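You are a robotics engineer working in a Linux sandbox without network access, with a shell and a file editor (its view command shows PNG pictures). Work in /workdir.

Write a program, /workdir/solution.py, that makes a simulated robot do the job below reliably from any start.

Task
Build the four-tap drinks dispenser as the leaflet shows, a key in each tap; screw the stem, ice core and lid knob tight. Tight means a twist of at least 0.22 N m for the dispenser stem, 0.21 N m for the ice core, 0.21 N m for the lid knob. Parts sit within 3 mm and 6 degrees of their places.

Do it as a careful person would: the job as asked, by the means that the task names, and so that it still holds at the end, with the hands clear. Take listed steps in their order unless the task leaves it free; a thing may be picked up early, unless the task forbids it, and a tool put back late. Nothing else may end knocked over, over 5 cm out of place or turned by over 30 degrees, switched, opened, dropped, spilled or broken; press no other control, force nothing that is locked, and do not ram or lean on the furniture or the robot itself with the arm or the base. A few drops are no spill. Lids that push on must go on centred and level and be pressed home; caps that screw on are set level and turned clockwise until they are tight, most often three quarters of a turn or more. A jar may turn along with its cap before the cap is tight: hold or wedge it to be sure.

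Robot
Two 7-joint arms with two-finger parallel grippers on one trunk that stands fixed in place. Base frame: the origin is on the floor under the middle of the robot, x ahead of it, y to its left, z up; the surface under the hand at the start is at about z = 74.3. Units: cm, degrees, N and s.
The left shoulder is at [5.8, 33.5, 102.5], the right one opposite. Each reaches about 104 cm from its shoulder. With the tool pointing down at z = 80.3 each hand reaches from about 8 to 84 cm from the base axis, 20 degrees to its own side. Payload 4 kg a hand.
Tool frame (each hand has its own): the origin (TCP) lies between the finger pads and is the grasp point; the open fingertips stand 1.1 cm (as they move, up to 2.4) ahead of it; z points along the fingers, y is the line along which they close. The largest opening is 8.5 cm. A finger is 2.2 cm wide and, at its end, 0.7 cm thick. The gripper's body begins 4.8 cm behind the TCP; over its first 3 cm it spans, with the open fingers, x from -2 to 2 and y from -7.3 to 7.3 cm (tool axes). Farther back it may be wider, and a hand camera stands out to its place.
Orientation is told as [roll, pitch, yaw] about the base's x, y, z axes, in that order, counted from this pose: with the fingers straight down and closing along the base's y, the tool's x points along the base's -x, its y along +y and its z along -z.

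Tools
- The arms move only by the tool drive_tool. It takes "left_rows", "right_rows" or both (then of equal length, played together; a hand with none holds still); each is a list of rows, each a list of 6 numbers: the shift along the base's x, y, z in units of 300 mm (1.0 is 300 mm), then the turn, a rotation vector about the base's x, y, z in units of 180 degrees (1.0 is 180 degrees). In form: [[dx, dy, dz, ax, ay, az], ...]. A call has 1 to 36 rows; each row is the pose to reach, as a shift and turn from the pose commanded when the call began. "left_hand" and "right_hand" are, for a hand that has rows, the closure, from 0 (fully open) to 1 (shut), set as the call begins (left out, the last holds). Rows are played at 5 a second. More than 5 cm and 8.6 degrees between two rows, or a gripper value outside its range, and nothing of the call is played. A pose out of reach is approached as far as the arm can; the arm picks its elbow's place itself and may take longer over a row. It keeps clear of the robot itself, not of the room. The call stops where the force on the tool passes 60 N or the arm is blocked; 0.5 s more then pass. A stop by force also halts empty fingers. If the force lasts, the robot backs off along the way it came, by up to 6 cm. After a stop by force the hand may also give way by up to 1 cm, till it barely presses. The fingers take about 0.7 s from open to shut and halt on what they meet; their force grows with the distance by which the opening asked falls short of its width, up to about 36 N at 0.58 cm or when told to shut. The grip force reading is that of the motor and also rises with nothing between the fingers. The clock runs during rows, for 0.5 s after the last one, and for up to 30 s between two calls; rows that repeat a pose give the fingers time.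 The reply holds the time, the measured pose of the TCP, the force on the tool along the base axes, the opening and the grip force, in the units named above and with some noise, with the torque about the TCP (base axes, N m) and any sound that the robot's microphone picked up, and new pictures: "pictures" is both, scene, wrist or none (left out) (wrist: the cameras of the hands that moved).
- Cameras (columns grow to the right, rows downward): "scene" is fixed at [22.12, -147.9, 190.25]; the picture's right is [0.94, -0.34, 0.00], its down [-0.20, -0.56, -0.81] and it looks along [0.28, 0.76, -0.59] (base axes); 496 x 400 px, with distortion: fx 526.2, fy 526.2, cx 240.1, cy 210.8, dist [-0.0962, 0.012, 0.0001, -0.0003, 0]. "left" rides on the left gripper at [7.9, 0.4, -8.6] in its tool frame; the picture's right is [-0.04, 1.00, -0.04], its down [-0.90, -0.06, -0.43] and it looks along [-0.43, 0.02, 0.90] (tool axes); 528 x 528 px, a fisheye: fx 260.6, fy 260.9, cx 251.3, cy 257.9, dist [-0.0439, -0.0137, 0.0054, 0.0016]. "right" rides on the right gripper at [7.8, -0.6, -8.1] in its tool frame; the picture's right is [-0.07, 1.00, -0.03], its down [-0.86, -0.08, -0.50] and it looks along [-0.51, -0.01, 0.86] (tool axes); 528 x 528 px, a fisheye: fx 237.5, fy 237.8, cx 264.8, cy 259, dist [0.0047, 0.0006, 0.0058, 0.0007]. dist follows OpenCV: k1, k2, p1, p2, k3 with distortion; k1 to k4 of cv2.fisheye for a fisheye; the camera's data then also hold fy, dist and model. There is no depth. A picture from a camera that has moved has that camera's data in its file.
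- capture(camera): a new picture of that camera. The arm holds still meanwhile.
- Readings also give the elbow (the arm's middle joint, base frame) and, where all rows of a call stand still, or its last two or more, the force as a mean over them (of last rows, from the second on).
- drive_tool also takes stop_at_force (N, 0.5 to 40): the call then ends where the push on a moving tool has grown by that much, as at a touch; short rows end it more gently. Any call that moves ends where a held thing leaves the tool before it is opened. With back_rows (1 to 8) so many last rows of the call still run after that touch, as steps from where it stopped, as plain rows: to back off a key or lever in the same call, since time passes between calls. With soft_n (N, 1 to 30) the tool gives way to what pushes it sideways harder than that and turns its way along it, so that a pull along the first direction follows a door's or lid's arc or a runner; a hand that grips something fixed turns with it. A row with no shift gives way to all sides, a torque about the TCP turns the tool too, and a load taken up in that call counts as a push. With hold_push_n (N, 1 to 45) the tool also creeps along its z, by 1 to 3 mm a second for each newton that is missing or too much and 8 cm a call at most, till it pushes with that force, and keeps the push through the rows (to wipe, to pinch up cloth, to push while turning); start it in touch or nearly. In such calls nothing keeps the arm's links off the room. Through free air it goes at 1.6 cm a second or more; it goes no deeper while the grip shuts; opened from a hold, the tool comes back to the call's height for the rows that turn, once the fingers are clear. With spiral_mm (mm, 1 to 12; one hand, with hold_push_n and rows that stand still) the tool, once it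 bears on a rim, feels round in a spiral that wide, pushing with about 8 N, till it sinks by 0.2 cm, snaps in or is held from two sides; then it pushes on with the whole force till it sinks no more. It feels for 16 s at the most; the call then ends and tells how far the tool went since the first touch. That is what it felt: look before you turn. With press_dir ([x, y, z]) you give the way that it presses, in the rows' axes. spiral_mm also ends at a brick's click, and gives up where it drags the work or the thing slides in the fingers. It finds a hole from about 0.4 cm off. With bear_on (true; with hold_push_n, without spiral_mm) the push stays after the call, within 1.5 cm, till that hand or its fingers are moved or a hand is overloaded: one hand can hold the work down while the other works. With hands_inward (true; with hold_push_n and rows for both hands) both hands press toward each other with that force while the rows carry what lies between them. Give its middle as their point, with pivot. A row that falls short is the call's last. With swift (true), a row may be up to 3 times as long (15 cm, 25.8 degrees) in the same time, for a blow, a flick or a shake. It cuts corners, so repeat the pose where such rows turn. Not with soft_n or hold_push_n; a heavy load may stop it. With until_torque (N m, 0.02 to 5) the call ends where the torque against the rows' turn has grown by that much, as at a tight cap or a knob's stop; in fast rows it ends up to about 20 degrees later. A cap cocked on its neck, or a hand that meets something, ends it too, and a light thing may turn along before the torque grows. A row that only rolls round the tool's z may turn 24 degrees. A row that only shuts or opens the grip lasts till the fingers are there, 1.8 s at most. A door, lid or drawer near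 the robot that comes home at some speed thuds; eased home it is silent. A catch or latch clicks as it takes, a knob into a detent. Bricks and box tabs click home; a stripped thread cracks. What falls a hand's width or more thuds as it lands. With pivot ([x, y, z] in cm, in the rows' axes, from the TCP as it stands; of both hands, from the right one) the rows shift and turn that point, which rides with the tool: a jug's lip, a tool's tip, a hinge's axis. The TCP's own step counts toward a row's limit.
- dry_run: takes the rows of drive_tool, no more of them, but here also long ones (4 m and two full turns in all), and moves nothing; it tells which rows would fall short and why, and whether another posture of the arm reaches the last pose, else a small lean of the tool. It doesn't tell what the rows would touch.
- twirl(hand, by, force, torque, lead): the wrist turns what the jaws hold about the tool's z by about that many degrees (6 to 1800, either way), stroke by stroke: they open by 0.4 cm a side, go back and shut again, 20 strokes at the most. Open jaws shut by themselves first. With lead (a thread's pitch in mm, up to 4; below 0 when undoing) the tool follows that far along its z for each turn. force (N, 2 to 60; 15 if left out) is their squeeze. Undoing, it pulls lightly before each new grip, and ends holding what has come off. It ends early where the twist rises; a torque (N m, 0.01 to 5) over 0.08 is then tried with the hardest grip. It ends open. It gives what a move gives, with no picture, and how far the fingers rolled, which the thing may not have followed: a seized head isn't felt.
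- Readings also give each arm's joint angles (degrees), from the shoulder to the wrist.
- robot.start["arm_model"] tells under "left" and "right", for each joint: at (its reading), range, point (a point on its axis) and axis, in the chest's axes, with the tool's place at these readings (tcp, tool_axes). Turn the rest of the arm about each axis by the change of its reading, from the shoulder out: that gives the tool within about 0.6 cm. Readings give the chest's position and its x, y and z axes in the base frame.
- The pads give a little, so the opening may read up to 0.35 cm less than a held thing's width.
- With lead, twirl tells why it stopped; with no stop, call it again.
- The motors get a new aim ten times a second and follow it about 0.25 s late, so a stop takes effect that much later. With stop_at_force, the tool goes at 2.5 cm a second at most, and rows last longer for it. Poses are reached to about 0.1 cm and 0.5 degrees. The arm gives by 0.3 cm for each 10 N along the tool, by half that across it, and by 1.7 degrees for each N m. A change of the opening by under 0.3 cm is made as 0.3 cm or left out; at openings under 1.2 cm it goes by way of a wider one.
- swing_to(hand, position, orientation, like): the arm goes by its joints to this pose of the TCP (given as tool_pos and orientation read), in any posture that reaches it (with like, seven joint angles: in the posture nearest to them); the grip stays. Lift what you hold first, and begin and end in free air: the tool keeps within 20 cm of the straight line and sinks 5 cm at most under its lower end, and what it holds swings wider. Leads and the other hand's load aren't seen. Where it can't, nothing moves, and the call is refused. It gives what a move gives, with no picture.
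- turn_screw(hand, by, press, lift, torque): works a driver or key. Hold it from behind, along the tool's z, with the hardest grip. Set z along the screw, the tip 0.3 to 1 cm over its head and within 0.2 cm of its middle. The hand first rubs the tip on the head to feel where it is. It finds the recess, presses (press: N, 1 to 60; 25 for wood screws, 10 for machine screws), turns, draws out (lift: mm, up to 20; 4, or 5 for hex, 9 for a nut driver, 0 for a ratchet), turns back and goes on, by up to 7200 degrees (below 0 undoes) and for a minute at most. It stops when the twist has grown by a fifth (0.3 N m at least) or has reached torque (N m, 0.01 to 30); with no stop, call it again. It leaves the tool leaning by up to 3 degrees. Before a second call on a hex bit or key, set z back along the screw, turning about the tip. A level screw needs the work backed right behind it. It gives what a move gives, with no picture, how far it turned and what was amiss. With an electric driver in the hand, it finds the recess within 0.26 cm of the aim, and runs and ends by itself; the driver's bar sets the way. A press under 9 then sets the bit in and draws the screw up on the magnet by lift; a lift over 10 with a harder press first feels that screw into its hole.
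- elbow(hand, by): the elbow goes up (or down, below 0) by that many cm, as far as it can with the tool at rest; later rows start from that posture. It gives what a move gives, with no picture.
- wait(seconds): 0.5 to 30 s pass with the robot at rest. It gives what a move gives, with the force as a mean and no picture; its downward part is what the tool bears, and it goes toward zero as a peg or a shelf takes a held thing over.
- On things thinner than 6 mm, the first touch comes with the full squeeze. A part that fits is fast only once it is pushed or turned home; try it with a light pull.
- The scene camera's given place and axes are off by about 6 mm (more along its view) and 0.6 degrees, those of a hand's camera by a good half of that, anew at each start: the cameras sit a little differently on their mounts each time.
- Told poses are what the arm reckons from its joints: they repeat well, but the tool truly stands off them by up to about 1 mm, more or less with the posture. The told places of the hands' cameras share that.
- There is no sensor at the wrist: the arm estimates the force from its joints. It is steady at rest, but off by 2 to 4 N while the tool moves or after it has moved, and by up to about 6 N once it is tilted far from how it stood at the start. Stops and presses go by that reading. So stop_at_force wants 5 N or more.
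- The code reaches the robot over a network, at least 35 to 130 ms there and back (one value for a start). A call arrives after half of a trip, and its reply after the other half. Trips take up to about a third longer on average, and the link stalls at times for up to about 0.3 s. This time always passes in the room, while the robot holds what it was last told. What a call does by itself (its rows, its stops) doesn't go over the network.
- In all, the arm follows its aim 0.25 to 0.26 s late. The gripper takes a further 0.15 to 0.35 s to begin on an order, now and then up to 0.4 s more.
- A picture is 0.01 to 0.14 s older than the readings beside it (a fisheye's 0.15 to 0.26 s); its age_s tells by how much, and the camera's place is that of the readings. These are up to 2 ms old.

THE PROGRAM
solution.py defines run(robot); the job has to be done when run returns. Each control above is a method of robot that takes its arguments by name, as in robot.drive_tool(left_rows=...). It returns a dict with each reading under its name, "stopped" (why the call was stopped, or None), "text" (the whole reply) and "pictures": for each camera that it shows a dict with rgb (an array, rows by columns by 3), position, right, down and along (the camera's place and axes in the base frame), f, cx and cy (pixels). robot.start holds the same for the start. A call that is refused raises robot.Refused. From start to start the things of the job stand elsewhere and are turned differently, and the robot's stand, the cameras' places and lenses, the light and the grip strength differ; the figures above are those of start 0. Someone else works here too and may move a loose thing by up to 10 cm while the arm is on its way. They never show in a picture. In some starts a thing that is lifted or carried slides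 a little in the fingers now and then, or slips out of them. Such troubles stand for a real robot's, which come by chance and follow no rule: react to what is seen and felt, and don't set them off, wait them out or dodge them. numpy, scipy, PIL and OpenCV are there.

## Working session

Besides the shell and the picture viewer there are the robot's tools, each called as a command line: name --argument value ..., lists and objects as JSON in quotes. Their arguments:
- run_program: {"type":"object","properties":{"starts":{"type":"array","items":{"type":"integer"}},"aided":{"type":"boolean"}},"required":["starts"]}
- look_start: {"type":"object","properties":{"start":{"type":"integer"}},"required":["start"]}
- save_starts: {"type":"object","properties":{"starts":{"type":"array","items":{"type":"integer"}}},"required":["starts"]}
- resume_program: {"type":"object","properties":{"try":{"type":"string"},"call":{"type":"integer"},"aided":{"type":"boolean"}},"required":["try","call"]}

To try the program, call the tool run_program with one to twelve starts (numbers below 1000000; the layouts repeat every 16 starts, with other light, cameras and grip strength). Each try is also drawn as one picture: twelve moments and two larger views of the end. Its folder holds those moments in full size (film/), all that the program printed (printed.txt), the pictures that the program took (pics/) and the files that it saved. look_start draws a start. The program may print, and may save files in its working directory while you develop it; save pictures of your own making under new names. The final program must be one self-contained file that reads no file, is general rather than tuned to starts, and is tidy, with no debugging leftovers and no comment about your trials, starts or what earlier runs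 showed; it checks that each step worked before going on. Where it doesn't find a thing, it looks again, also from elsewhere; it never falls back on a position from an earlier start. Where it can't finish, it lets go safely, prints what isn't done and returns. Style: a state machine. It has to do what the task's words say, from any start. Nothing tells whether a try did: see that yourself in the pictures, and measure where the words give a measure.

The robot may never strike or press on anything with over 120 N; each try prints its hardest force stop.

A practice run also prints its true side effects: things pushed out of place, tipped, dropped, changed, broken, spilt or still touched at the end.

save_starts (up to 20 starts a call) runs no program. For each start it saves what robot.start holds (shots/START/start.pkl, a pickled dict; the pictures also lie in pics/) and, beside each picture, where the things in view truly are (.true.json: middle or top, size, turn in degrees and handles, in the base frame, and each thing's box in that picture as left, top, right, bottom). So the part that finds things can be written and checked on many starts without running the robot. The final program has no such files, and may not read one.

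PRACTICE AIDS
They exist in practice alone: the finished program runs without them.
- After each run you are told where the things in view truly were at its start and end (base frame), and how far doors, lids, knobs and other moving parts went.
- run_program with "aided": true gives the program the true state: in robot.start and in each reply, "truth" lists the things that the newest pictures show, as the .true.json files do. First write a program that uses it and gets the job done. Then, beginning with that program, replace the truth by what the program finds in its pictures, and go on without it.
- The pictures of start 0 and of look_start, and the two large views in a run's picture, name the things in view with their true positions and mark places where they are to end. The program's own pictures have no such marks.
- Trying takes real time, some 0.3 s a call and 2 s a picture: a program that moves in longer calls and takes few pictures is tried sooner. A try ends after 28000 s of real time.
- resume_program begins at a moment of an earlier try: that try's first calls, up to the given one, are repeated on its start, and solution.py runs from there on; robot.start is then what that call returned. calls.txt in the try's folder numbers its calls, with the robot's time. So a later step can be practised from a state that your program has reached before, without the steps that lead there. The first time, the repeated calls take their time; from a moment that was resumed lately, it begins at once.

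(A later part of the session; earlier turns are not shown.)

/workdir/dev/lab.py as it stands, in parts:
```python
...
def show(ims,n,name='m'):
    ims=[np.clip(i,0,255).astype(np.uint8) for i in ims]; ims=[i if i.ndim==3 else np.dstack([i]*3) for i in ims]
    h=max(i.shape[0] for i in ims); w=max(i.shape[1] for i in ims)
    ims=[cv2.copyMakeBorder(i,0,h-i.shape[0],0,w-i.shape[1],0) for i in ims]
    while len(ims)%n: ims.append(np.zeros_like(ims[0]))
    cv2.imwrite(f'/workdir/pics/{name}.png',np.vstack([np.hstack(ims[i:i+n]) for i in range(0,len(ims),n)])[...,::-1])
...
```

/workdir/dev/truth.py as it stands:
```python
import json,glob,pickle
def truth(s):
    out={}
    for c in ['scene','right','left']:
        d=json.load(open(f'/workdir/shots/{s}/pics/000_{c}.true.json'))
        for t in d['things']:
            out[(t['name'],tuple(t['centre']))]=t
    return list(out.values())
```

run_program --starts '[128,129,130,131,132,133,134,135,136,137,138,139]'

```text
start 128: the program ran to its end; ended at 883 s after 298 calls; force stops 0; side effects: none; picture: runs/075_start128/film.png
truly, at the start (base frame, cm): dispenser foot middle [71.3, -7.8, 77.0], turned -114.0 degrees; drip pan middle [75.3, -27.5, 75.1], turned -90.0 degrees; drip grid middle [73.2, 10.8, 75.4], turned -111.0 degrees; tap ring middle [68.2, 26.7, 76.1], turned -47.0 degrees; tap key middle [55.8, -26.0, 76.5], turned -32.0 degrees; tap key middle [56.0, -30.2, 76.5], turned -13.0 degrees; tap key middle [56.1, -34.5, 76.5], turned -8.0 degrees; tap key middle [56.2, -38.8, 76.5], turned -117.0 degrees; rubber seal middle [58.3, -7.2, 75.7], turned 108.0 degrees; glass globe middle [85.3, 32.3, 78.3], turned -62.0 degrees; strainer ring middle [67.7, -49.6,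 75.1], turned -69.0 degrees; dispenser lid middle [80.6, -48.7, 76.2], turned -85.0 degrees; dispenser stem middle [55.2, 10.4, 80.1], turned -95.0 degrees; ice core middle [62.8, -38.5, 80.3], turned -95.0 degrees; lid knob middle [61.7, -29.6, 75.8], turned -93.0 degrees; key block middle [56.0, -32.4, 75.2], turned -88.0 degrees
truly, at the end (base frame, cm): drip pan middle [57.1, -62.0, 76.6], turned -121.0 degrees; drip grid middle [57.1, -61.9, 77.2], turned -150.0 degrees; tap ring middle [57.0, -62.1, 85.7], turned -142.0 degrees; tap key middle [51.6, -66.2, 87.6], turned -54.0 degrees; tap key middle [52.8, -56.6, 87.6], turned 39.0 degrees; tap key middle [61.2, -67.4, 87.6], turned -142.0 degrees; glass globe middle [57.1, -61.9, 92.0], turned -177.0 degrees; strainer ring middle [57.1, -62.0, 89.2], turned -90.0 degrees; dispenser lid middle [57.1, -62.0, 97.4], turned -101.0 degrees; dispenser stem middle [57.1, -62.0, 84.1], turned -14.0 degrees; ice core middle [57.1, -62.0, 94.4], turned -17.0 degrees; lid knob middle [57.1, -62.0, 100.8], turned 129.0 degrees
foot, approach: it is not where it was
seal, lower: it caught on the way down
The dispenser is built.

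start 129: the program ran to its end; ended at 1154 s after 362 calls; force stops 0; side effects: none; picture: runs/075_start129/film.png
truly, at the start (base frame, cm): dispenser foot middle [67.6, -15.4, 77.2], turned -114.0 degrees; drip pan middle [80.2, 8.4, 75.1], turned -107.0 degrees; drip grid middle [77.3, -29.6, 75.5], turned -92.0 degrees; tap ring middle [63.2, 21.5, 76.2], turned -39.0 degrees; tap key middle [55.8, -26.4, 76.6], turned -33.0 degrees; tap key middle [56.5, -30.8, 76.6], turned -75.0 degrees; tap key middle [57.3, -35.2, 76.6], turned -147.0 degrees; tap key middle [58.1, -39.6, 76.6], turned 35.0 degrees; rubber seal middle [53.6, -0.9, 75.7], turned -86.0 degrees; glass globe middle [88.5, 25.6, 78.6], turned -67.0 degrees; strainer ring middle [60.9, -54.1, 75.1], turned -74.0 degrees; dispenser lid middle [77.5, -51.6, 76.3], turned -92.0 degrees; dispenser stem middle [64.3, 4.9, 80.3], turned -93.0 degrees; ice core middle [67.2, -41.3, 80.5], turned -65.0 degrees; lid knob middle [63.6, -29.5, 75.9], turned -88.0 degrees; key block middle [56.9, -33.0, 75.2], turned -80.0 degrees
truly, at the end (base frame, cm): drip pan middle [61.1, -13.1, 76.7], turned -125.0 degrees; drip grid middle [61.0, -13.0, 77.4], turned -78.0 degrees; tap ring middle [61.0, -12.9, 86.2], turned -21.0 degrees; tap key middle [58.5, -19.5, 88.2], turned -20.0 degrees; tap key middle [63.6, -6.3, 88.2], turned -21.0 degrees; tap key middle [54.4, -10.4, 88.2], turned -111.0 degrees; tap key middle [67.6, -15.5, 88.2], turned 70.0 degrees; rubber seal middle [61.1, -12.9, 88.3], turned -104.0 degrees; glass globe middle [61.0, -12.9, 92.8], turned -100.0 degrees; strainer ring middle [61.1, -13.0, 89.9], turned -29.0 degrees; dispenser lid middle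 [61.1, -12.9, 98.4], turned -60.0 degrees; dispenser stem middle [61.1, -13.0, 84.6], turned 46.0 degrees; ice core middle [61.1, -13.0, 95.3], turned 71.0 degrees; lid knob middle [61.1, -13.0, 101.9], turned 70.0 degrees
key, lower: it caught on the way down
strainer, lower: it caught on the way down
lid, approach: it is not where it was
lid, lower: it caught on the way down
The dispenser is built.

start 130: the program ran to its end; ended at 886 s after 310 calls; force stops 0; side effects: none; picture: runs/075_start130/film.png
truly, at the start (base frame, cm): dispenser foot middle [70.6, -26.4, 76.7], turned -80.0 degrees; drip pan middle [83.8, -6.2, 74.8], turned -98.0 degrees; drip grid middle [70.2, -45.9, 75.1], turned -101.0 degrees; tap ring middle [72.3, 6.8, 75.8], turned -49.0 degrees; tap key middle [53.8, -40.1, 76.2], turned 64.0 degrees; tap key middle [53.0, -44.2, 76.2], turned 19.0 degrees; tap key middle [52.2, -48.3, 76.2], turned -17.0 degrees; tap key middle [51.4, -52.4, 76.2], turned -10.0 degrees; rubber seal middle [54.9, -15.7, 75.3], turned 103.0 degrees; glass globe middle [86.3, 10.3, 78.0], turned -87.0 degrees; strainer ring middle [57.9, -65.6, 74.8], turned -94.0 degrees; dispenser lid middle [72.0, -67.2, 75.8], turned -126.0 degrees; dispenser stem middle [68.1, -11.0, 79.7], turned -121.0 degrees; ice core middle [57.1, -48.7, 79.9], turned -76.0 degrees; lid knob middle [50.8, -32.0, 75.5], turned -114.0 degrees; key block middle [52.6, -46.2, 74.9], turned -101.0 degrees
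truly, at the end (base frame, cm): drip pan middle [66.1, -27.1, 76.3], turned -113.0 degrees; drip grid middle [66.0, -27.0, 76.9], turned -92.0 degrees; tap ring middle [66.0, -27.1, 85.2], turned -112.0 degrees; tap key middle [72.3, -29.6, 87.1], turned 68.0 degrees; tap key middle [59.8, -24.6, 87.1], turned 69.0 degrees; tap key middle [63.6, -33.3, 87.1], turned -20.0 degrees; rubber seal middle [66.1, -27.0, 87.2], turned 80.0 degrees; glass globe middle [66.0, -27.1, 91.4], turned -112.0 degrees; strainer ring middle [66.0, -27.0, 88.7], turned -45.0 degrees; dispenser lid middle [66.1, -27.0, 96.7], turned -98.0 degrees; dispenser stem middle [66.0, -27.1, 83.7], turned -116.0 degrees; ice core middle [66.0, -27.1, 93.8], turned -87.0 degrees; lid knob middle [66.0, -27.1, 100.0], turned -78.0 degrees; key block middle [52.6, -46.2, 74.9], turned -101.0 degrees
key, lower: it caught on the way down
seal, lower: it caught on the way down
seal, lower: it caught on the way down
seal, lower: it caught on the way down
seal, lower: it caught on the way down
strainer, lower: it caught on the way down
The dispenser is built.

start 131: the program ran to its end; ended at 910 s after 307 calls; force stops 0; side effects: none; picture: runs/075_start131/film.png
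truly, at the start (base frame, cm): dispenser foot middle [72.2, -22.4, 76.4], turned -59.0 degrees; drip pan middle [85.5, -1.6, 74.5], turned -67.0 degrees; drip grid middle [76.8, -42.6, 74.9], turned -104.0 degrees; tap ring middle [66.3, 19.2, 75.5], turned -74.0 degrees; tap key middle [56.3, -37.2, 75.9], turned 65.0 degrees; tap key middle [55.7, -41.3, 75.9], turned -26.0 degrees; tap key middle [55.2, -45.5, 75.9], turned 173.0 degrees; tap key middle [54.6, -49.6, 75.9], turned 24.0 degrees; rubber seal middle [60.6, -3.7, 75.0], turned 52.0 degrees; glass globe middle [91.6, 18.7, 77.7], turned -140.0 degrees; strainer ring middle [57.8, -57.5, 74.5], turned -86.0 degrees; dispenser lid middle [74.6, -61.4, 75.6], turned -102.0 degrees; dispenser stem middle [68.9, -4.8, 79.4], turned -139.0 degrees; ice core middle [63.9, -47.6, 79.6], turned -120.0 degrees; lid knob middle [63.2, -40.1, 75.3], turned -104.0 degrees; seal rest middle [60.4, -4.1, 74.3], turned -115.0 degrees
truly, at the end (base frame, cm): drip pan middle [65.0, -22.8, 76.0], turned -70.0 degrees; drip grid middle [65.0, -23.0, 76.6], turned -94.0 degrees; tap ring middle [65.0, -22.9, 84.9], turned -95.0 degrees; tap key middle [71.6, -23.5, 86.7], turned 84.0 degrees; tap key middle [65.6, -16.3, 86.7], turned -2.0 degrees; tap key middle [64.5, -29.6, 86.7], turned 175.0 degrees; tap key middle [58.4, -22.3, 86.7], turned 85.0 degrees; rubber seal middle [65.0, -22.9, 86.9], turned 31.0 degrees; glass globe middle [64.9, -22.9, 91.0], turned -177.0 degrees; strainer ring middle [64.9, -22.9, 88.3], turned -64.0 degrees; dispenser lid middle [65.0, -22.8, 96.2], turned -73.0 degrees; dispenser stem middle [65.0, -22.9, 83.4], turned -177.0 degrees; ice core middle [65.0, -22.9, 93.4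], turned -151.0 degrees; lid knob middle [65.0, -22.9, 99.5], turned -173.0 degrees; key block middle [55.4, -43.6, 74.6], turned -98.0 degrees
drip pan, grasp: the fingers did not close on it
lid, lower: it caught on the way down
The dispenser is built.

start 132: the program ran to its end; ended at 951 s after 311 calls; force stops 0; side effects: none; picture: runs/075_start132/film.png
truly, at the start (base frame, cm): dispenser foot middle [74.2, -16.2, 77.3], turned -76.0 degrees; drip pan middle [87.4, 4.6, 75.3], turned -88.0 degrees; drip grid middle [66.7, 21.2, 75.7], turned -94.0 degrees; tap ring middle [74.4, -32.5, 76.4], turned -57.0 degrees; tap key middle [53.9, -22.1, 76.8], turned 174.0 degrees; tap key middle [54.4, -26.5, 76.8], turned -87.0 degrees; tap key middle [54.9, -30.9, 76.8], turned 76.0 degrees; tap key middle [55.5, -35.3, 76.8], turned -109.0 degrees; rubber seal middle [55.8, -0.1, 75.8], turned 50.0 degrees; glass globe middle [90.6, 26.2, 78.7], turned -91.0 degrees; strainer ring middle [63.1, -48.1, 75.3], turned -85.0 degrees; dispenser lid middle [77.9, -47.6, 76.4], turned -72.0 degrees; dispenser stem middle [63.7, -0.4, 80.5], turned -100.0 degrees; ice core middle [63.4, -37.9, 80.7], turned -94.0 degrees; lid knob middle [61.1, -25.4, 76.1], turned -43.0 degrees; key block middle [54.7, -28.7, 75.4], turned -83.0 degrees
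truly, at the end (base frame, cm): dispenser foot middle [54.0, -62.1, 77.3], turned -136.0 degrees; drip pan middle [54.1, -62.0, 76.9], turned -104.0 degrees; drip grid middle [54.0, -62.1, 77.6], turned -136.0 degrees; tap ring middle [54.0, -62.0, 86.4], turned -82.0 degrees; tap key middle [47.0, -63.0, 88.4], turned 97.0 degrees; tap key middle [61.0, -61.1, 88.3], turned 98.0 degrees; tap key middle [55.0, -69.0, 88.4], turned 9.0 degrees; glass globe middle [53.9, -62.0, 92.9], turned 175.0 degrees; strainer ring middle [54.0, -62.1, 90.0], turned -99.0 degrees; dispenser lid middle [54.0, -62.1, 98.5], turned -83.0 degrees; dispenser stem middle [54.0, -62.1, 84.7], turned 137.0 degrees; ice core middle [54.0, -62.1, 95.4], turned 129.0 degrees; lid knob middle [54.0, -62.1, 102.0], turned 82.0 degrees
globe, lower: it caught on the way down
lid, lower: it caught on the way down
The dispenser is built.

start 133: the program ran to its end; ended at 1050 s after 330 calls; force stops 0; side effects: none; picture: runs/075_start133/film.png
truly, at the start (base frame, cm): dispenser foot middle [75.6, -14.2, 76.5], turned -90.0 degrees; drip pan middle [80.4, 3.4, 74.5], turned -102.0 degrees; drip grid middle [72.1, -35.5, 74.9], turned -71.0 degrees; tap ring middle [67.3, 15.4, 75.5], turned -67.0 degrees; tap key middle [50.9, -30.7, 75.9], turned -79.0 degrees; tap key middle [50.6, -35.0, 75.9], turned -1.0 degrees; tap key middle [50.3, -39.3, 75.9], turned -157.0 degrees; tap key middle [49.9, -43.6, 75.9], turned 95.0 degrees; rubber seal middle [62.2, -16.0, 75.1], turned -69.0 degrees; glass globe middle [91.3, 17.2, 77.8], turned -89.0 degrees; strainer ring middle [49.6, -55.0, 74.5], turned -142.0 degrees; dispenser lid middle [74.7, -53.9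, 75.6], turned -84.0 degrees; dispenser stem middle [58.5, 4.8, 79.5], turned -122.0 degrees; ice core middle [58.4, -41.3, 79.7], turned -91.0 degrees; lid knob middle [58.0, -22.1, 75.2], turned -94.0 degrees; seal rest middle [61.9, -16.2, 74.3], turned -97.0 degrees
truly, at the end (base frame, cm): drip pan middle [57.9, -2.9, 76.0], turned -131.0 degrees; drip grid middle [58.0, -2.9, 76.7], turned -45.0 degrees; tap ring middle [58.0, -3.0, 85.2], turned -99.0 degrees; tap key middle [64.8, -4.1, 87.2], turned -99.0 degrees; tap key middle [57.0, -9.8, 87.2], turned -8.0 degrees; tap key middle [51.2, -1.9, 87.2], turned -98.0 degrees; rubber seal middle [58.0, -3.0, 87.3], turned -77.0 degrees; glass globe middle [57.9, -2.9, 91.6], turned -137.0 degrees; strainer ring middle [57.9, -2.9, 88.8], turned -87.0 degrees; dispenser lid middle [58.0, -2.9, 97.0], turned -39.0 degrees; dispenser stem middle [58.0, -2.9, 83.7], turned -139.0 degrees; ice core middle [58.0, -2.9, 94.0], turned -108.0 degrees; lid knob middle [58.0, -2.9, 100.4], turned -18.0 degrees
seal, lower: it caught on the way down
strainer, lower: it caught on the way down
lid, lower: it caught on the way down
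The dispenser is built.

start 134: the program ran to its end; ended at 824 s after 281 calls; force stops 0; side effects: none; picture: runs/075_start134/film.png
truly, at the start (base frame, cm): dispenser foot middle [66.3, -27.9, 76.8], turned -64.0 degrees; drip pan middle [84.1, -6.8, 74.9], turned -109.0 degrees; drip grid middle [69.3, -48.7, 75.2], turned -86.0 degrees; tap ring middle [71.7, 9.2, 75.9], turned -48.0 degrees; tap key middle [54.0, -34.9, 76.3], turned -80.0 degrees; tap key middle [53.1, -39.0, 76.3], turned -136.0 degrees; tap key middle [52.1, -43.1, 76.3], turned -77.0 degrees; tap key middle [51.2, -47.3, 76.3], turned -49.0 degrees; rubber seal middle [69.6, -15.0, 75.5], turned -106.0 degrees; glass globe middle [90.9, 9.0, 78.1], turned -75.0 degrees; strainer ring middle [56.6, -59.4, 74.9], turned -81.0 degrees; dispenser lid middle [69.3, -64.1, 75.9], turned -85.0 degrees; dispenser stem middle [65.7, -4.3, 79.8], turned -109.0 degrees; ice core middle [57.8, -49.1, 80.0], turned -106.0 degrees; lid knob middle [59.4, -44.6, 75.6], turned -134.0 degrees; key block middle [52.6, -41.1, 75.0], turned -103.0 degrees
truly, at the end (base frame, cm): drip pan middle [66.3, -27.9, 76.4], turned -140.0 degrees; drip grid middle [66.4, -27.9, 77.0], turned -75.0 degrees; tap ring middle [66.3, -27.9, 85.3], turned -84.0 degrees; tap key middle [59.6, -28.6, 87.2], turned -82.0 degrees; tap key middle [67.1, -34.6, 87.2], turned -175.0 degrees; tap key middle [73.0, -27.2, 87.2], turned -83.0 degrees; tap key middle [65.6, -21.2, 87.2], turned 8.0 degrees; rubber seal middle [66.3, -27.9, 87.4], turned -86.0 degrees; glass globe middle [66.4, -27.9, 91.6], turned -118.0 degrees; strainer ring middle [66.4, -27.9, 88.8], turned -56.0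 degrees; dispenser lid middle [66.4, -27.8, 96.8], turned -55.0 degrees; dispenser stem middle [66.3, -27.9, 83.8], turned 76.0 degrees; ice core middle [66.3, -27.9, 93.9], turned 60.0 degrees; lid knob middle [66.3, -27.9, 100.1], turned -67.0 degrees; key block middle [52.6, -41.1, 75.0], turned -103.0 degrees
seal, lower: it caught on the way down
The dispenser is built.

start 135: the program ran to its end; ended at 1044 s after 349 calls; force stops 0; side effects: none; picture: runs/075_start135/film.png
truly, at the start (base frame, cm): dispenser foot middle [70.7, -12.2, 77.5], turned -86.0 degrees; drip pan middle [76.2, 5.4, 75.6], turned -79.0 degrees; drip grid middle [65.4, 23.0, 76.0], turned -98.0 degrees; tap ring middle [76.9, -29.8, 76.6], turned -59.0 degrees; tap key middle [57.3, -20.9, 77.0], turned 100.0 degrees; tap key middle [58.0, -25.1, 77.0], turned 107.0 degrees; tap key middle [58.7, -29.3, 77.0], turned -14.0 degrees; tap key middle [59.5, -33.6, 77.0], turned -63.0 degrees; rubber seal middle [58.1, -2.6, 76.1], turned 59.0 degrees; glass globe middle [84.8, 27.5, 78.9], turned -74.0 degrees; strainer ring middle [54.9, -44.5, 75.6], turned -58.0 degrees; dispenser lid middle [78.2, -46.4, 76.7], turned -92.0 degrees; dispenser stem middle [62.6, 9.7, 80.6], turned -94.0 degrees; ice core middle [65.2, -37.2, 80.8], turned -125.0 degrees; lid knob middle [65.9, -24.0, 76.3], turned -88.0 degrees; key block middle [58.4, -27.2, 75.7], turned -80.0 degrees
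truly, at the end (base frame, cm): drip pan middle [58.0, -61.0, 77.1], turned -146.0 degrees; drip grid middle [57.9, -61.0, 77.8], turned -143.0 degrees; tap ring middle [57.9, -60.9, 86.2], turned -84.0 degrees; tap key middle [58.6, -67.7, 88.1], turned 6.0 degrees; tap key middle [57.2, -54.2, 88.1], turned 5.0 degrees; tap key middle [51.1, -61.7, 88.1], turned -85.0 degrees; glass globe middle [57.9, -61.1, 92.5], turned -175.0 degrees; strainer ring middle [57.9, -61.0, 89.7], turned -72.0 degrees; dispenser lid middle [57.9, -61.0, 97.9], turned -117.0 degrees; dispenser stem middle [57.9, -61.0, 84.7], turned 123.0 degrees; ice core middle [57.9, -61.0, 94.9], turned 87.0 degrees; lid knob middle [57.9, -61.0, 101.3], turned -20.0 degrees
globe, check: it is not in its place
The dispenser is built.

start 136: the program ran to its end; ended at 1093 s after 340 calls; force stops 0; side effects: none; picture: runs/075_start136/film.png
truly, at the start (base frame, cm): dispenser foot middle [67.3, 0.7, 76.0], turned -98.0 degrees; drip pan middle [89.7, 20.7, 74.0], turned -83.0 degrees; drip grid middle [85.1, -16.3, 74.4], turned -54.0 degrees; tap ring middle [87.5, -34.6, 75.1], turned -16.0 degrees; tap key middle [60.5, -10.9, 75.5], turned -159.0 degrees; tap key middle [61.2, -15.2, 75.5], turned -59.0 degrees; tap key middle [61.9, -19.6, 75.5], turned 23.0 degrees; tap key middle [62.6, -23.9, 75.5], turned -173.0 degrees; rubber seal middle [54.9, 14.7, 74.6], turned 91.0 degrees; glass globe middle [75.0, 43.8, 77.4], turned -77.0 degrees; strainer ring middle [73.6, -38.6, 74.0], turned -77.0 degrees; dispenser lid middle [58.1, 33.9, 75.1], turned -52.0 degrees; dispenser stem middle [59.5, 22.3, 79.2], turned -86.0 degrees; ice core middle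 [69.2, -23.6, 79.3], turned -96.0 degrees; lid knob middle [67.6, -11.3, 74.8], turned -75.0 degrees; key block middle [61.6, -17.4, 74.1], turned -81.0 degrees
truly, at the end (base frame, cm): drip pan middle [57.0, 1.9, 75.6], turned -143.0 degrees; drip grid middle [57.0, 2.0, 76.3], turned -18.0 degrees; tap ring middle [57.0, 1.9, 85.0], turned 19.0 degrees; tap key middle [59.3, -4.7, 86.9], turned -160.0 degrees; tap key middle [63.7, 4.2, 86.9], turned -69.0 degrees; tap key middle [50.4, -0.4, 86.9], turned 110.0 degrees; tap key middle [54.7, 8.5, 86.9], turned -160.0 degrees; glass globe middle [57.1, 1.9, 91.5], turned -135.0 degrees; strainer ring middle [56.9, 1.9, 88.6], turned -42.0 degrees; dispenser lid middle [57.0, 1.9, 97.0], turned -83.0 degrees; dispenser stem middle [57.0, 1.9, 83.4], turned 123.0 degrees; ice core middle [57.0, 1.9, 93.9], turned 109.0 degrees; lid knob middle [57.0, 1.9, 100.4], turned -92.0 degrees
globe, lower: it caught on the way down
The dispenser is built.

start 137: the program ran to its end; ended at 999 s after 319 calls; force stops 0; side effects: none; picture: runs/075_start137/film.png
truly, at the start (base frame, cm): dispenser foot middle [74.4, -22.0, 77.3], turned -91.0 degrees; drip pan middle [82.2, 2.7, 75.2], turned -69.0 degrees; drip grid middle [71.3, -60.8, 75.6], turned -101.0 degrees; tap ring middle [67.9, 13.9, 76.3], turned -52.0 degrees; tap key middle [51.1, -31.7, 76.7], turned 82.0 degrees; tap key middle [50.2, -36.1, 76.7], turned 3.0 degrees; tap key middle [49.2, -40.5, 76.7], turned -153.0 degrees; tap key middle [48.3, -44.8, 76.7], turned 175.0 degrees; rubber seal middle [60.2, -15.6, 75.8], turned 65.0 degrees; glass globe middle [84.9, 23.0, 78.7], turned -84.0 degrees; strainer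 ring middle [55.7, -57.4, 75.2], turned -145.0 degrees; dispenser lid middle [68.8, -40.9, 76.4], turned -108.0 degrees; dispenser stem middle [65.3, -1.1, 80.4], turned -108.0 degrees; ice core middle [55.1, -48.7, 80.6], turned -94.0 degrees; lid knob middle [50.7, -26.0, 76.0], turned -57.0 degrees; seal rest middle [60.2, -15.3, 75.0], turned -102.0 degrees
truly, at the end (base frame, cm): drip pan middle [65.1, -28.9, 76.8], turned -100.0 degrees; drip grid middle [65.1, -28.9, 77.5], turned -51.0 degrees; tap ring middle [65.2, -28.9, 86.3], turned -22.0 degrees; tap key middle [71.7, -31.6, 88.3], turned 69.0 degrees; tap key middle [58.6, -26.2, 88.3], turned -114.0 degrees; tap key middle [62.5, -35.4, 88.3], turned 156.0 degrees; rubber seal middle [65.1, -28.9, 88.4], turned 45.0 degrees; glass globe middle [65.1, -28.8, 92.9], turned -129.0 degrees; strainer ring middle [65.1, -28.9, 90.0], turned -123.0 degrees; dispenser lid middle [65.2, -28.8, 98.4], turned -100.0 degrees; dispenser stem middle [65.1, -28.9, 84.7], turned 103.0 degrees; ice core middle [65.1, -28.9, 95.3], turned 112.0 degrees; lid knob middle [65.1, -28.9, 101.9], turned 27.0 degrees; key block middle [49.7, -38.3, 75.3], turned -102.0 degrees
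tap ring, aim: it slipped out of the fingers
tap ring, approach: it is not where it was
seal, lower: it caught on the way down
The dispenser is built.

start 138: the program ran to its end; ended at 905 s after 311 calls; force stops 0; side effects: none; picture: runs/075_start138/film.png
truly, at the start (base frame, cm): dispenser foot middle [71.6, -12.6, 75.8], turned -107.0 degrees; drip pan middle [81.0, 3.2, 73.8], turned -91.0 degrees; drip grid middle [75.5, -34.8, 74.2], turned -99.0 degrees; tap ring middle [64.7, 21.2, 74.9], turned -72.0 degrees; tap key middle [56.3, -31.0, 75.2], turned -140.0 degrees; tap key middle [55.3, -35.1, 75.2], turned -1.0 degrees; tap key middle [54.4, -39.2, 75.2], turned 43.0 degrees; tap key middle [53.5, -43.3, 75.2], turned 102.0 degrees; rubber seal middle [54.8, -6.1, 74.5], turned 79.0 degrees; glass globe middle [84.2, 23.7, 77.1], turned -123.0 degrees; strainer ring middle [60.4, -57.7, 73.8], turned -54.0 degrees; dispenser lid middle [77.1, -54.2, 74.9], turned -94.0 degrees; dispenser stem middle [66.2, 1.0, 78.7], turned -119.0 degrees; ice core middle [64.8, -45.3, 78.9], turned -74.0 degrees; lid knob middle [61.3, -34.6, 74.6], turned -80.0 degrees; key block middle [54.9, -37.1, 73.9], turned -103.0 degrees
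truly, at the end (base frame, cm): drip pan middle [64.3, -15.8, 75.3], turned -123.0 degrees; drip grid middle [64.2, -15.9, 76.0], turned -77.0 degrees; tap ring middle [64.2, -15.8, 84.3], turned -95.0 degrees; tap key middle [57.6, -15.3, 86.2], turned -95.0 degrees; tap key middle [63.6, -22.5, 86.2], turned -6.0 degrees; tap key middle [70.9, -16.4, 86.2], turned 84.0 degrees; tap key middle [64.8, -9.2, 86.2], turned 175.0 degrees; rubber seal middle [64.2, -15.8, 86.3], turned 57.0 degrees; glass globe middle [64.3, -15.7, 90.5], turned -161.0 degrees; strainer ring middle [64.3, -15.8, 87.7], turned -14.0 degrees; dispenser lid middle [64.2, -15.8, 95.7], turned -66.0 degrees; dispenser stem middle [64.2, -15.8, 82.8], turned 69.0 degrees; ice core middle [64.2, -15.8, 92.8], turned 110.0 degrees; lid knob middle [64.2, -15.8, 99.0], turned 5.0 degrees
key, lower: it caught on the way down
key, lower: it caught on the way down
seal, lower: it caught on the way down
The dispenser is built.

start 139: the program ran to its end; ended at 1011 s after 351 calls; force stops 0; side effects: none; picture: runs/075_start139/film.png
truly, at the start (base frame, cm): dispenser foot middle [70.2, -11.1, 77.1], turned -98.0 degrees; drip pan middle [75.9, -31.0, 75.2], turned -84.0 degrees; drip grid middle [74.1, 4.7, 75.5], turned -112.0 degrees; tap ring middle [67.3, 27.8, 76.2], turned -15.0 degrees; tap key middle [50.4, -28.8, 76.6], turned 171.0 degrees; tap key middle [51.2, -32.9, 76.6], turned -22.0 degrees; tap key middle [52.0, -37.1, 76.6], turned 106.0 degrees; tap key middle [52.8, -41.2, 76.6], turned -135.0 degrees; rubber seal middle [57.6, -7.6, 75.8], turned 114.0 degrees; glass globe middle [90.7, 18.6, 78.4], turned -113.0 degrees; strainer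 ring middle [63.1, -57.5, 75.2], turned -83.0 degrees; dispenser lid middle [76.0, -47.0, 76.3], turned -79.0 degrees; dispenser stem middle [63.3, -0.5, 80.1], turned -78.0 degrees; ice core middle [60.1, -43.0, 80.3], turned -59.0 degrees; lid knob middle [53.4, -15.6, 75.9], turned -81.0 degrees; key block middle [51.6, -35.0, 75.3], turned -79.0 degrees
truly, at the end (base frame, cm): drip pan middle [65.1, -23.1, 76.7], turned -59.0 degrees; drip grid middle [65.1, -23.1, 77.3], turned -125.0 degrees; tap ring middle [65.0, -23.1, 85.7], turned -33.0 degrees; tap key middle [59.4, -19.4, 87.6], turned -123.0 degrees; tap key middle [61.3, -28.8, 87.6], turned -32.0 degrees; tap key middle [68.7, -17.5, 87.6], turned 147.0 degrees; tap key middle [70.7, -26.8, 87.6], turned -123.0 degrees; rubber seal middle [65.0, -23.1, 87.7], turned 96.0 degrees; glass globe middle [65.1, -23.2, 91.9], turned -150.0 degrees; strainer ring middle [65.1, -23.1, 89.2], turned -59.0 degrees; dispenser lid middle [65.1, -23.1, 97.2], turned -53.0 degrees; dispenser stem middle [65.1, -23.1, 84.1], turned 44.0 degrees; ice core middle [65.1, -23.1, 94.3], turned 54.0 degrees; lid knob middle [65.1, -23.1, 100.5], turned 120.0 degrees
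foot, approach: it is not where it was
seal, lower: it caught on the way down
The dispenser is built.
```

```bash
cd /workdir/dev; python - <<'E'
from lab import *
for name,ss in (('ma',(128,130,132)),('mb',(133,135,137))):
    ims=[]
    for s in ss:
        for f in sorted(glob.glob(f'/workdir/runs/075_start{s}/pics/*.png'))[-4:]:
            im=cv2.imread(f)[:400,:,::-1].copy(); cv2.putText(im,f"{s}:{os.path.basename(f)}",(4,14),0,.45,(255,255,0)); ims.append(im)
    show(ims,4,name)
E
cmp ../solution.py final_074.py && echo "solution.py is the tested build"; sed -n 1,30p ../solution.py; grep -nE "open\(|truth|pickle|start [0-9]|trial" ../solution.py
```

```text
solution.py is the tested build
"""Builds the four-tap drinks dispenser in the leaflet's order.

The hand cameras find each part by fitting a model of its shape to the edges
in their pictures. A state machine takes every part through find, grasp, carry,
insert, screw, release and check. Lengths are in cm, angles in degrees, and
poses are 4 x 4 matrices in the base frame unless a name says otherwise.
"""
import math
from collections import Counter
from contextlib import suppress
from copy import copy
from dataclasses import dataclass, replace
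from enum import Enum, auto
from functools import cached_property, lru_cache, partial
from itertools import combinations, permutations, product

import cv2
import numpy as np
from scipy import fft, ndimage
from scipy.spatial import cKDTree
from scipy.spatial.transform import Rotation

UP = np.array([0.0, 0.0, 1.0])
FINGERS_DOWN = np.diag([-1.0, 1.0, -1.0])
UPSIDE_DOWN = np.diag([1.0, -1.0, -1.0, 1.0])


class Setback(Exception):
    """A step did not work and has to be tried anew."""
```

View /workdir/pics/ma.png

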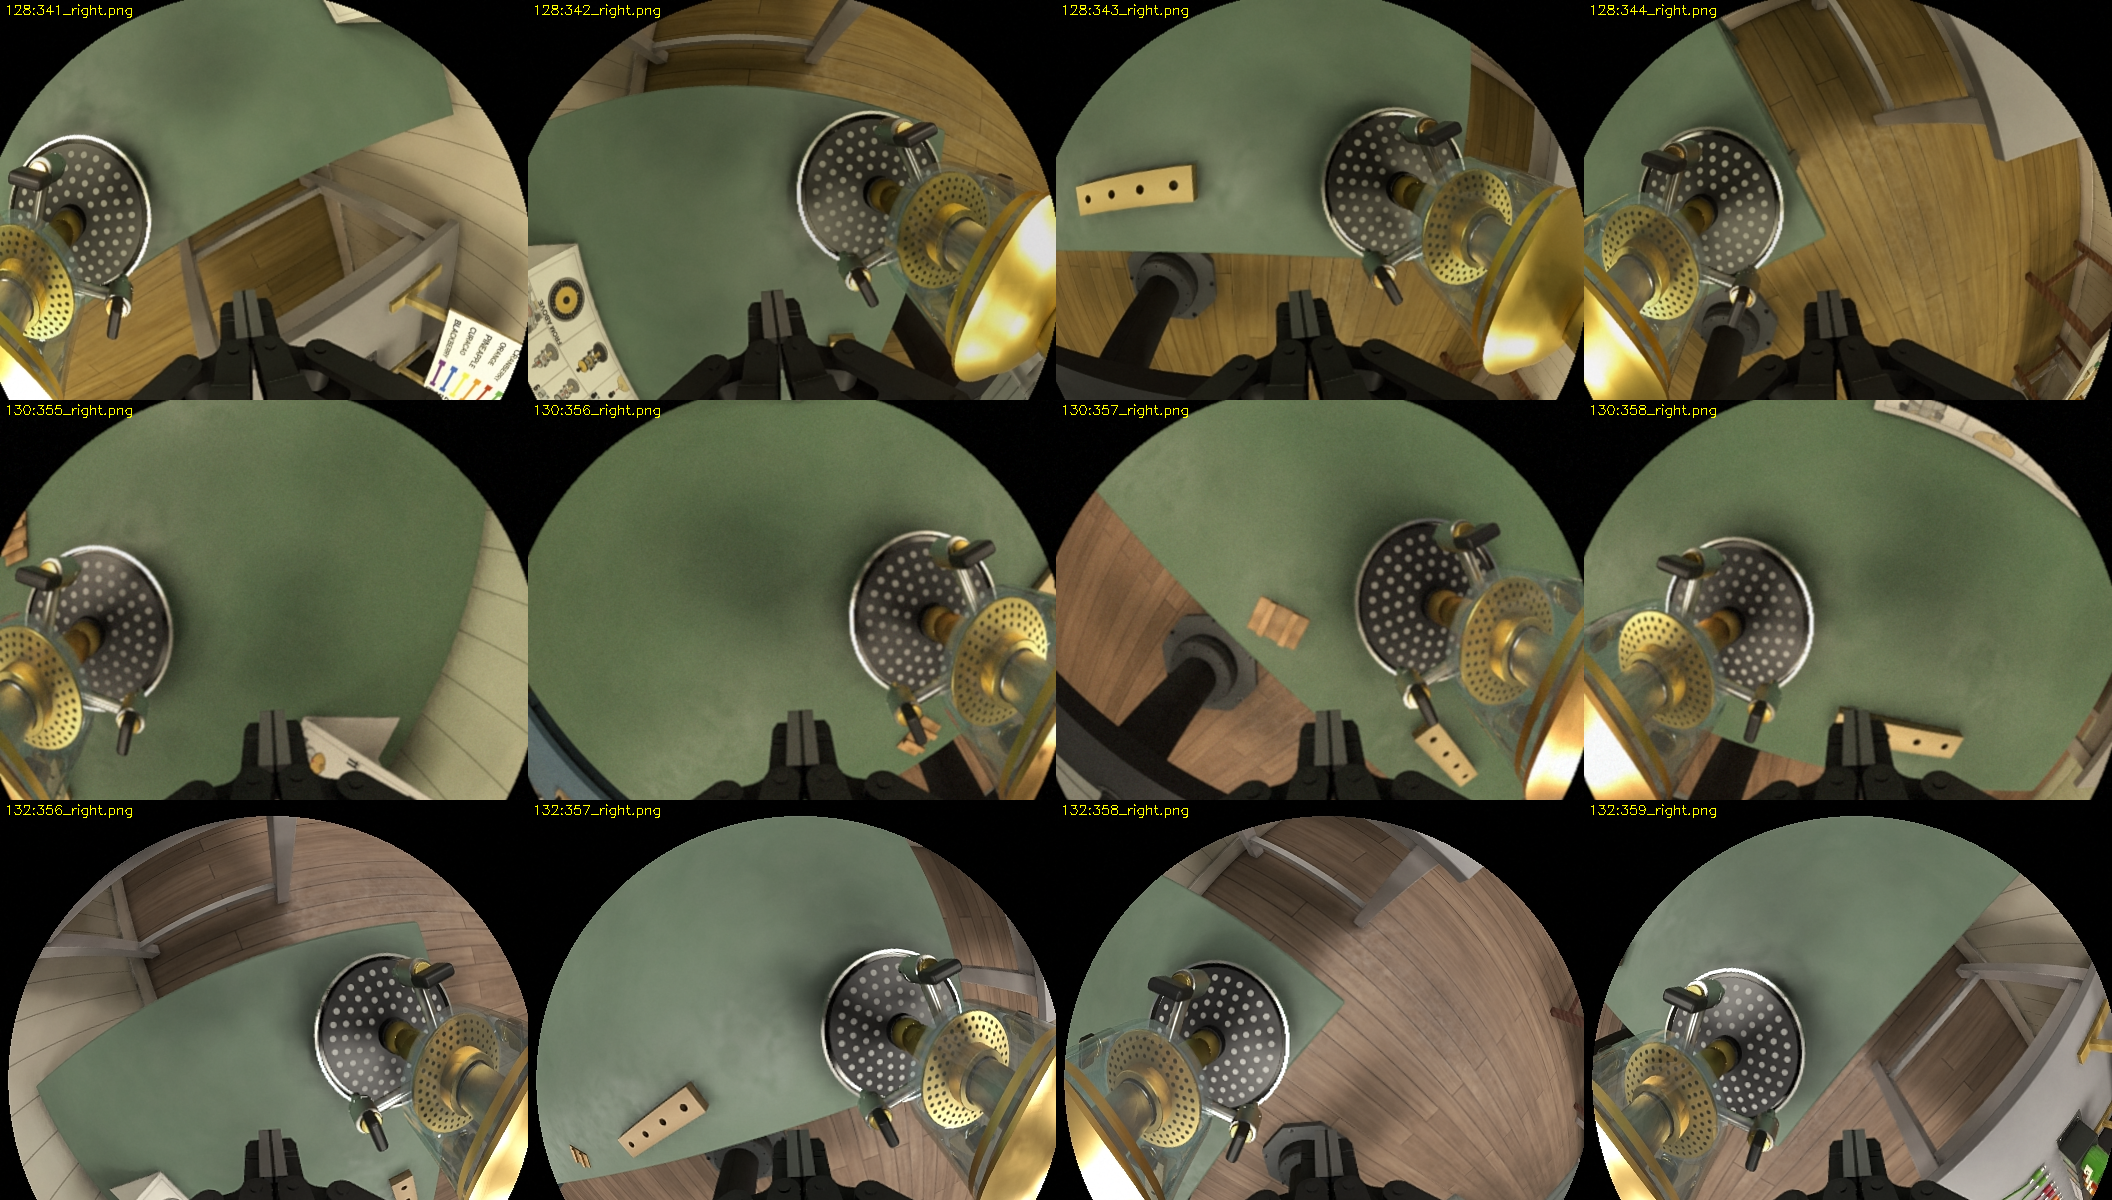

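View /workdir/pics/mb.png

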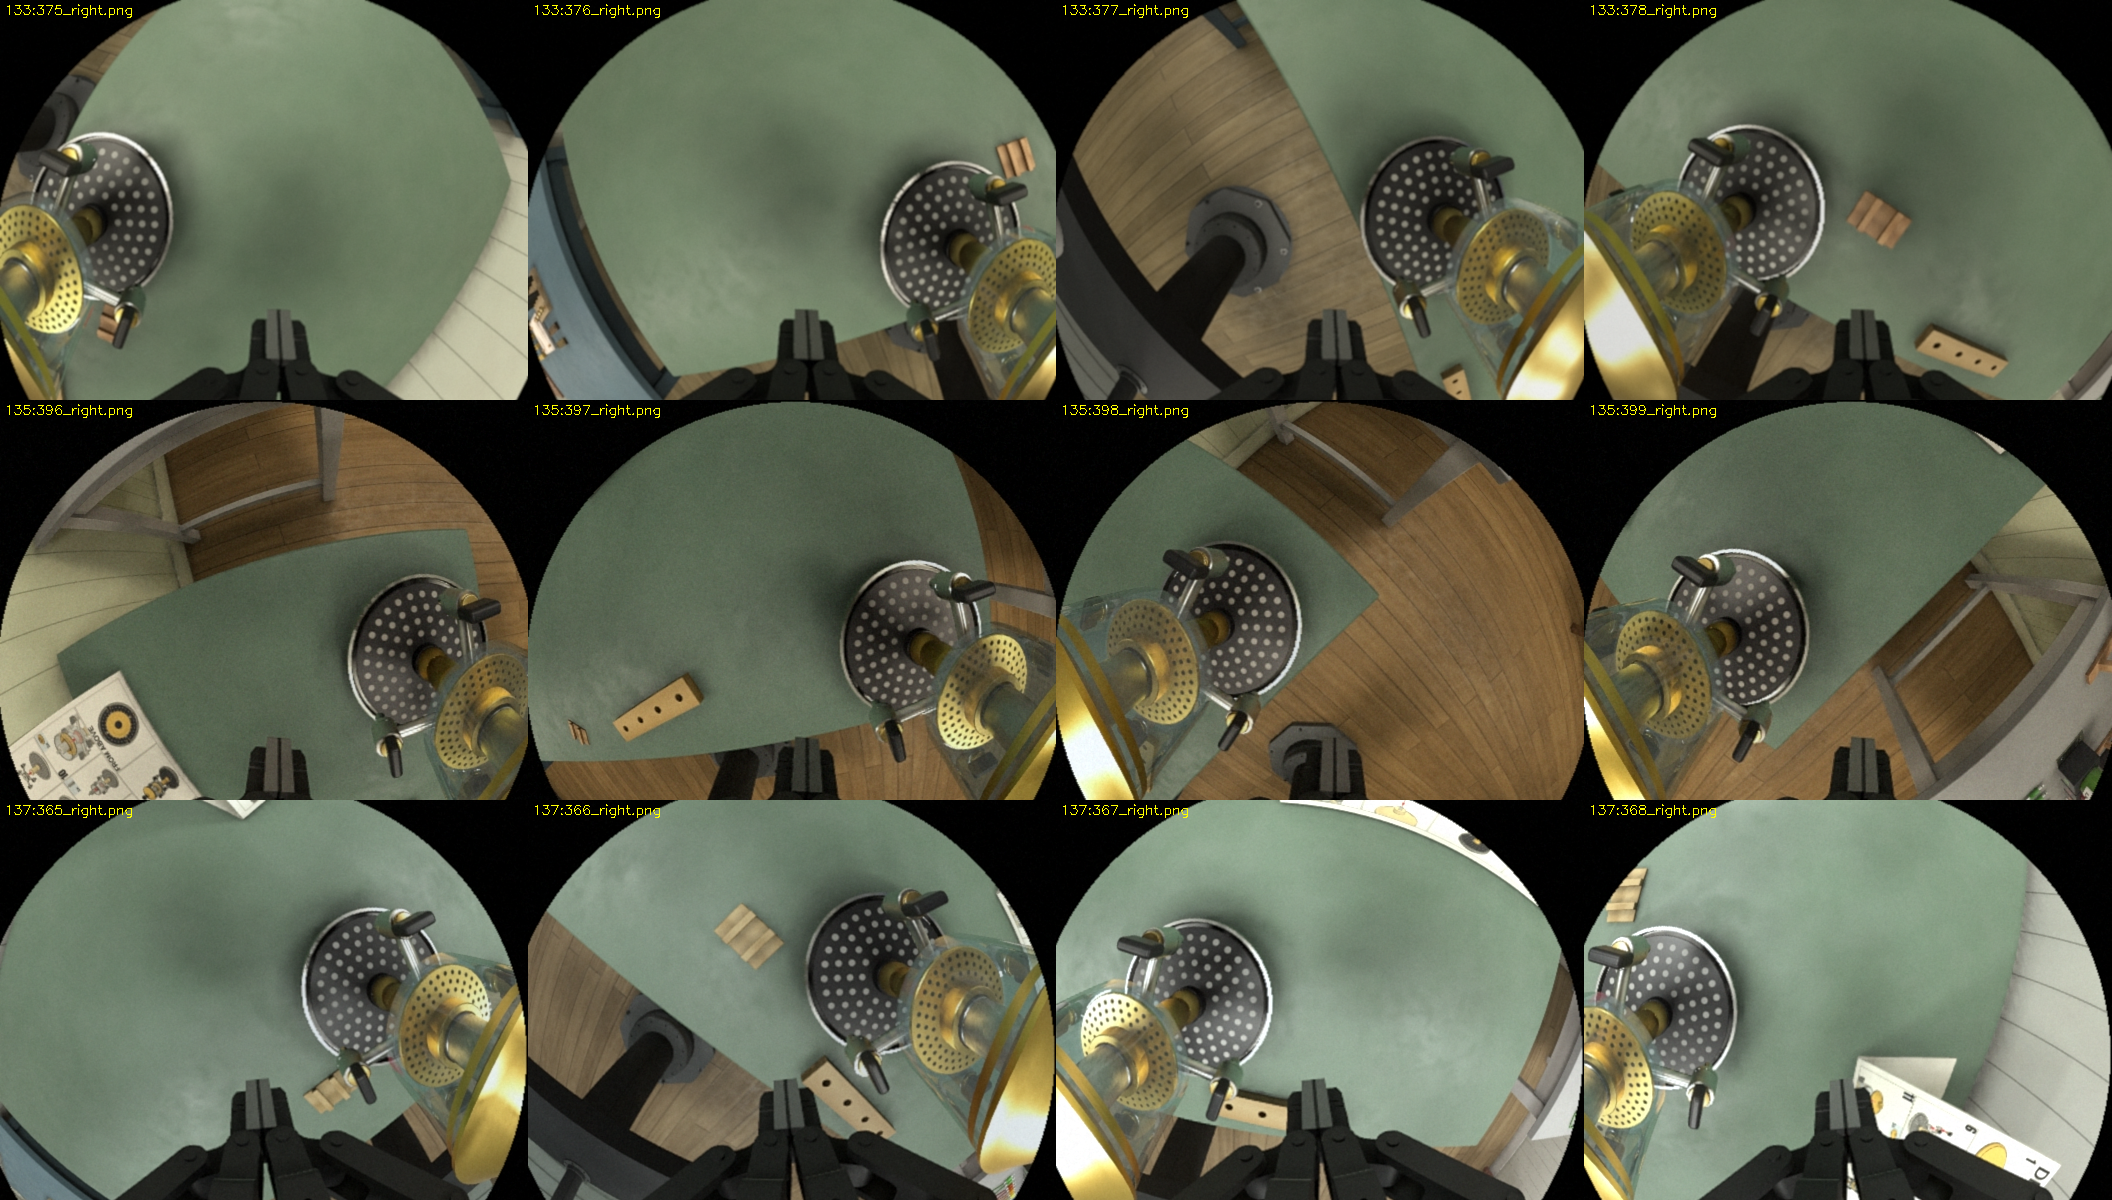

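View /workdir/runs/075_start135/film.png

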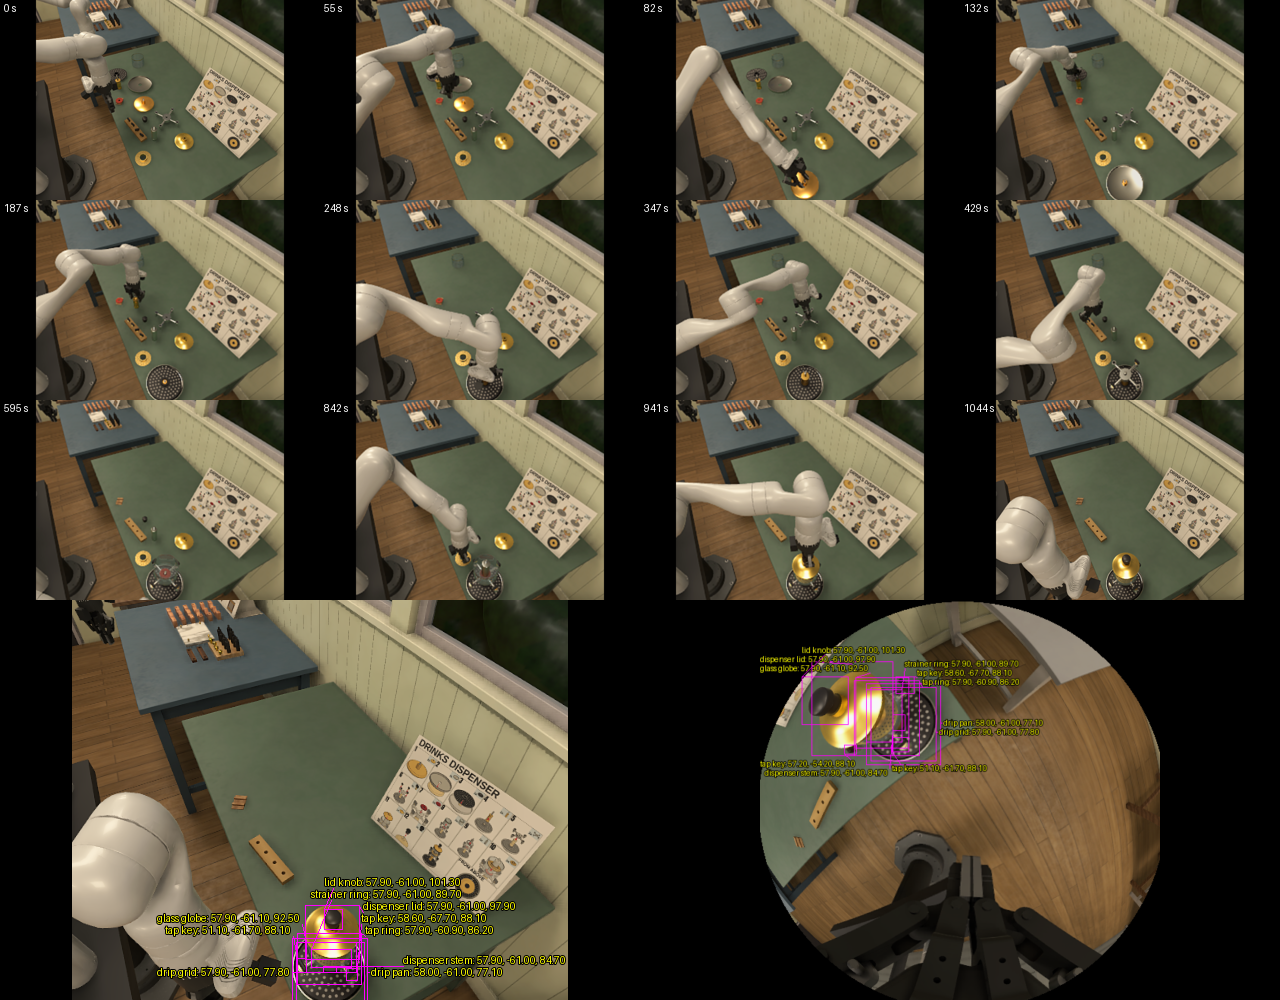

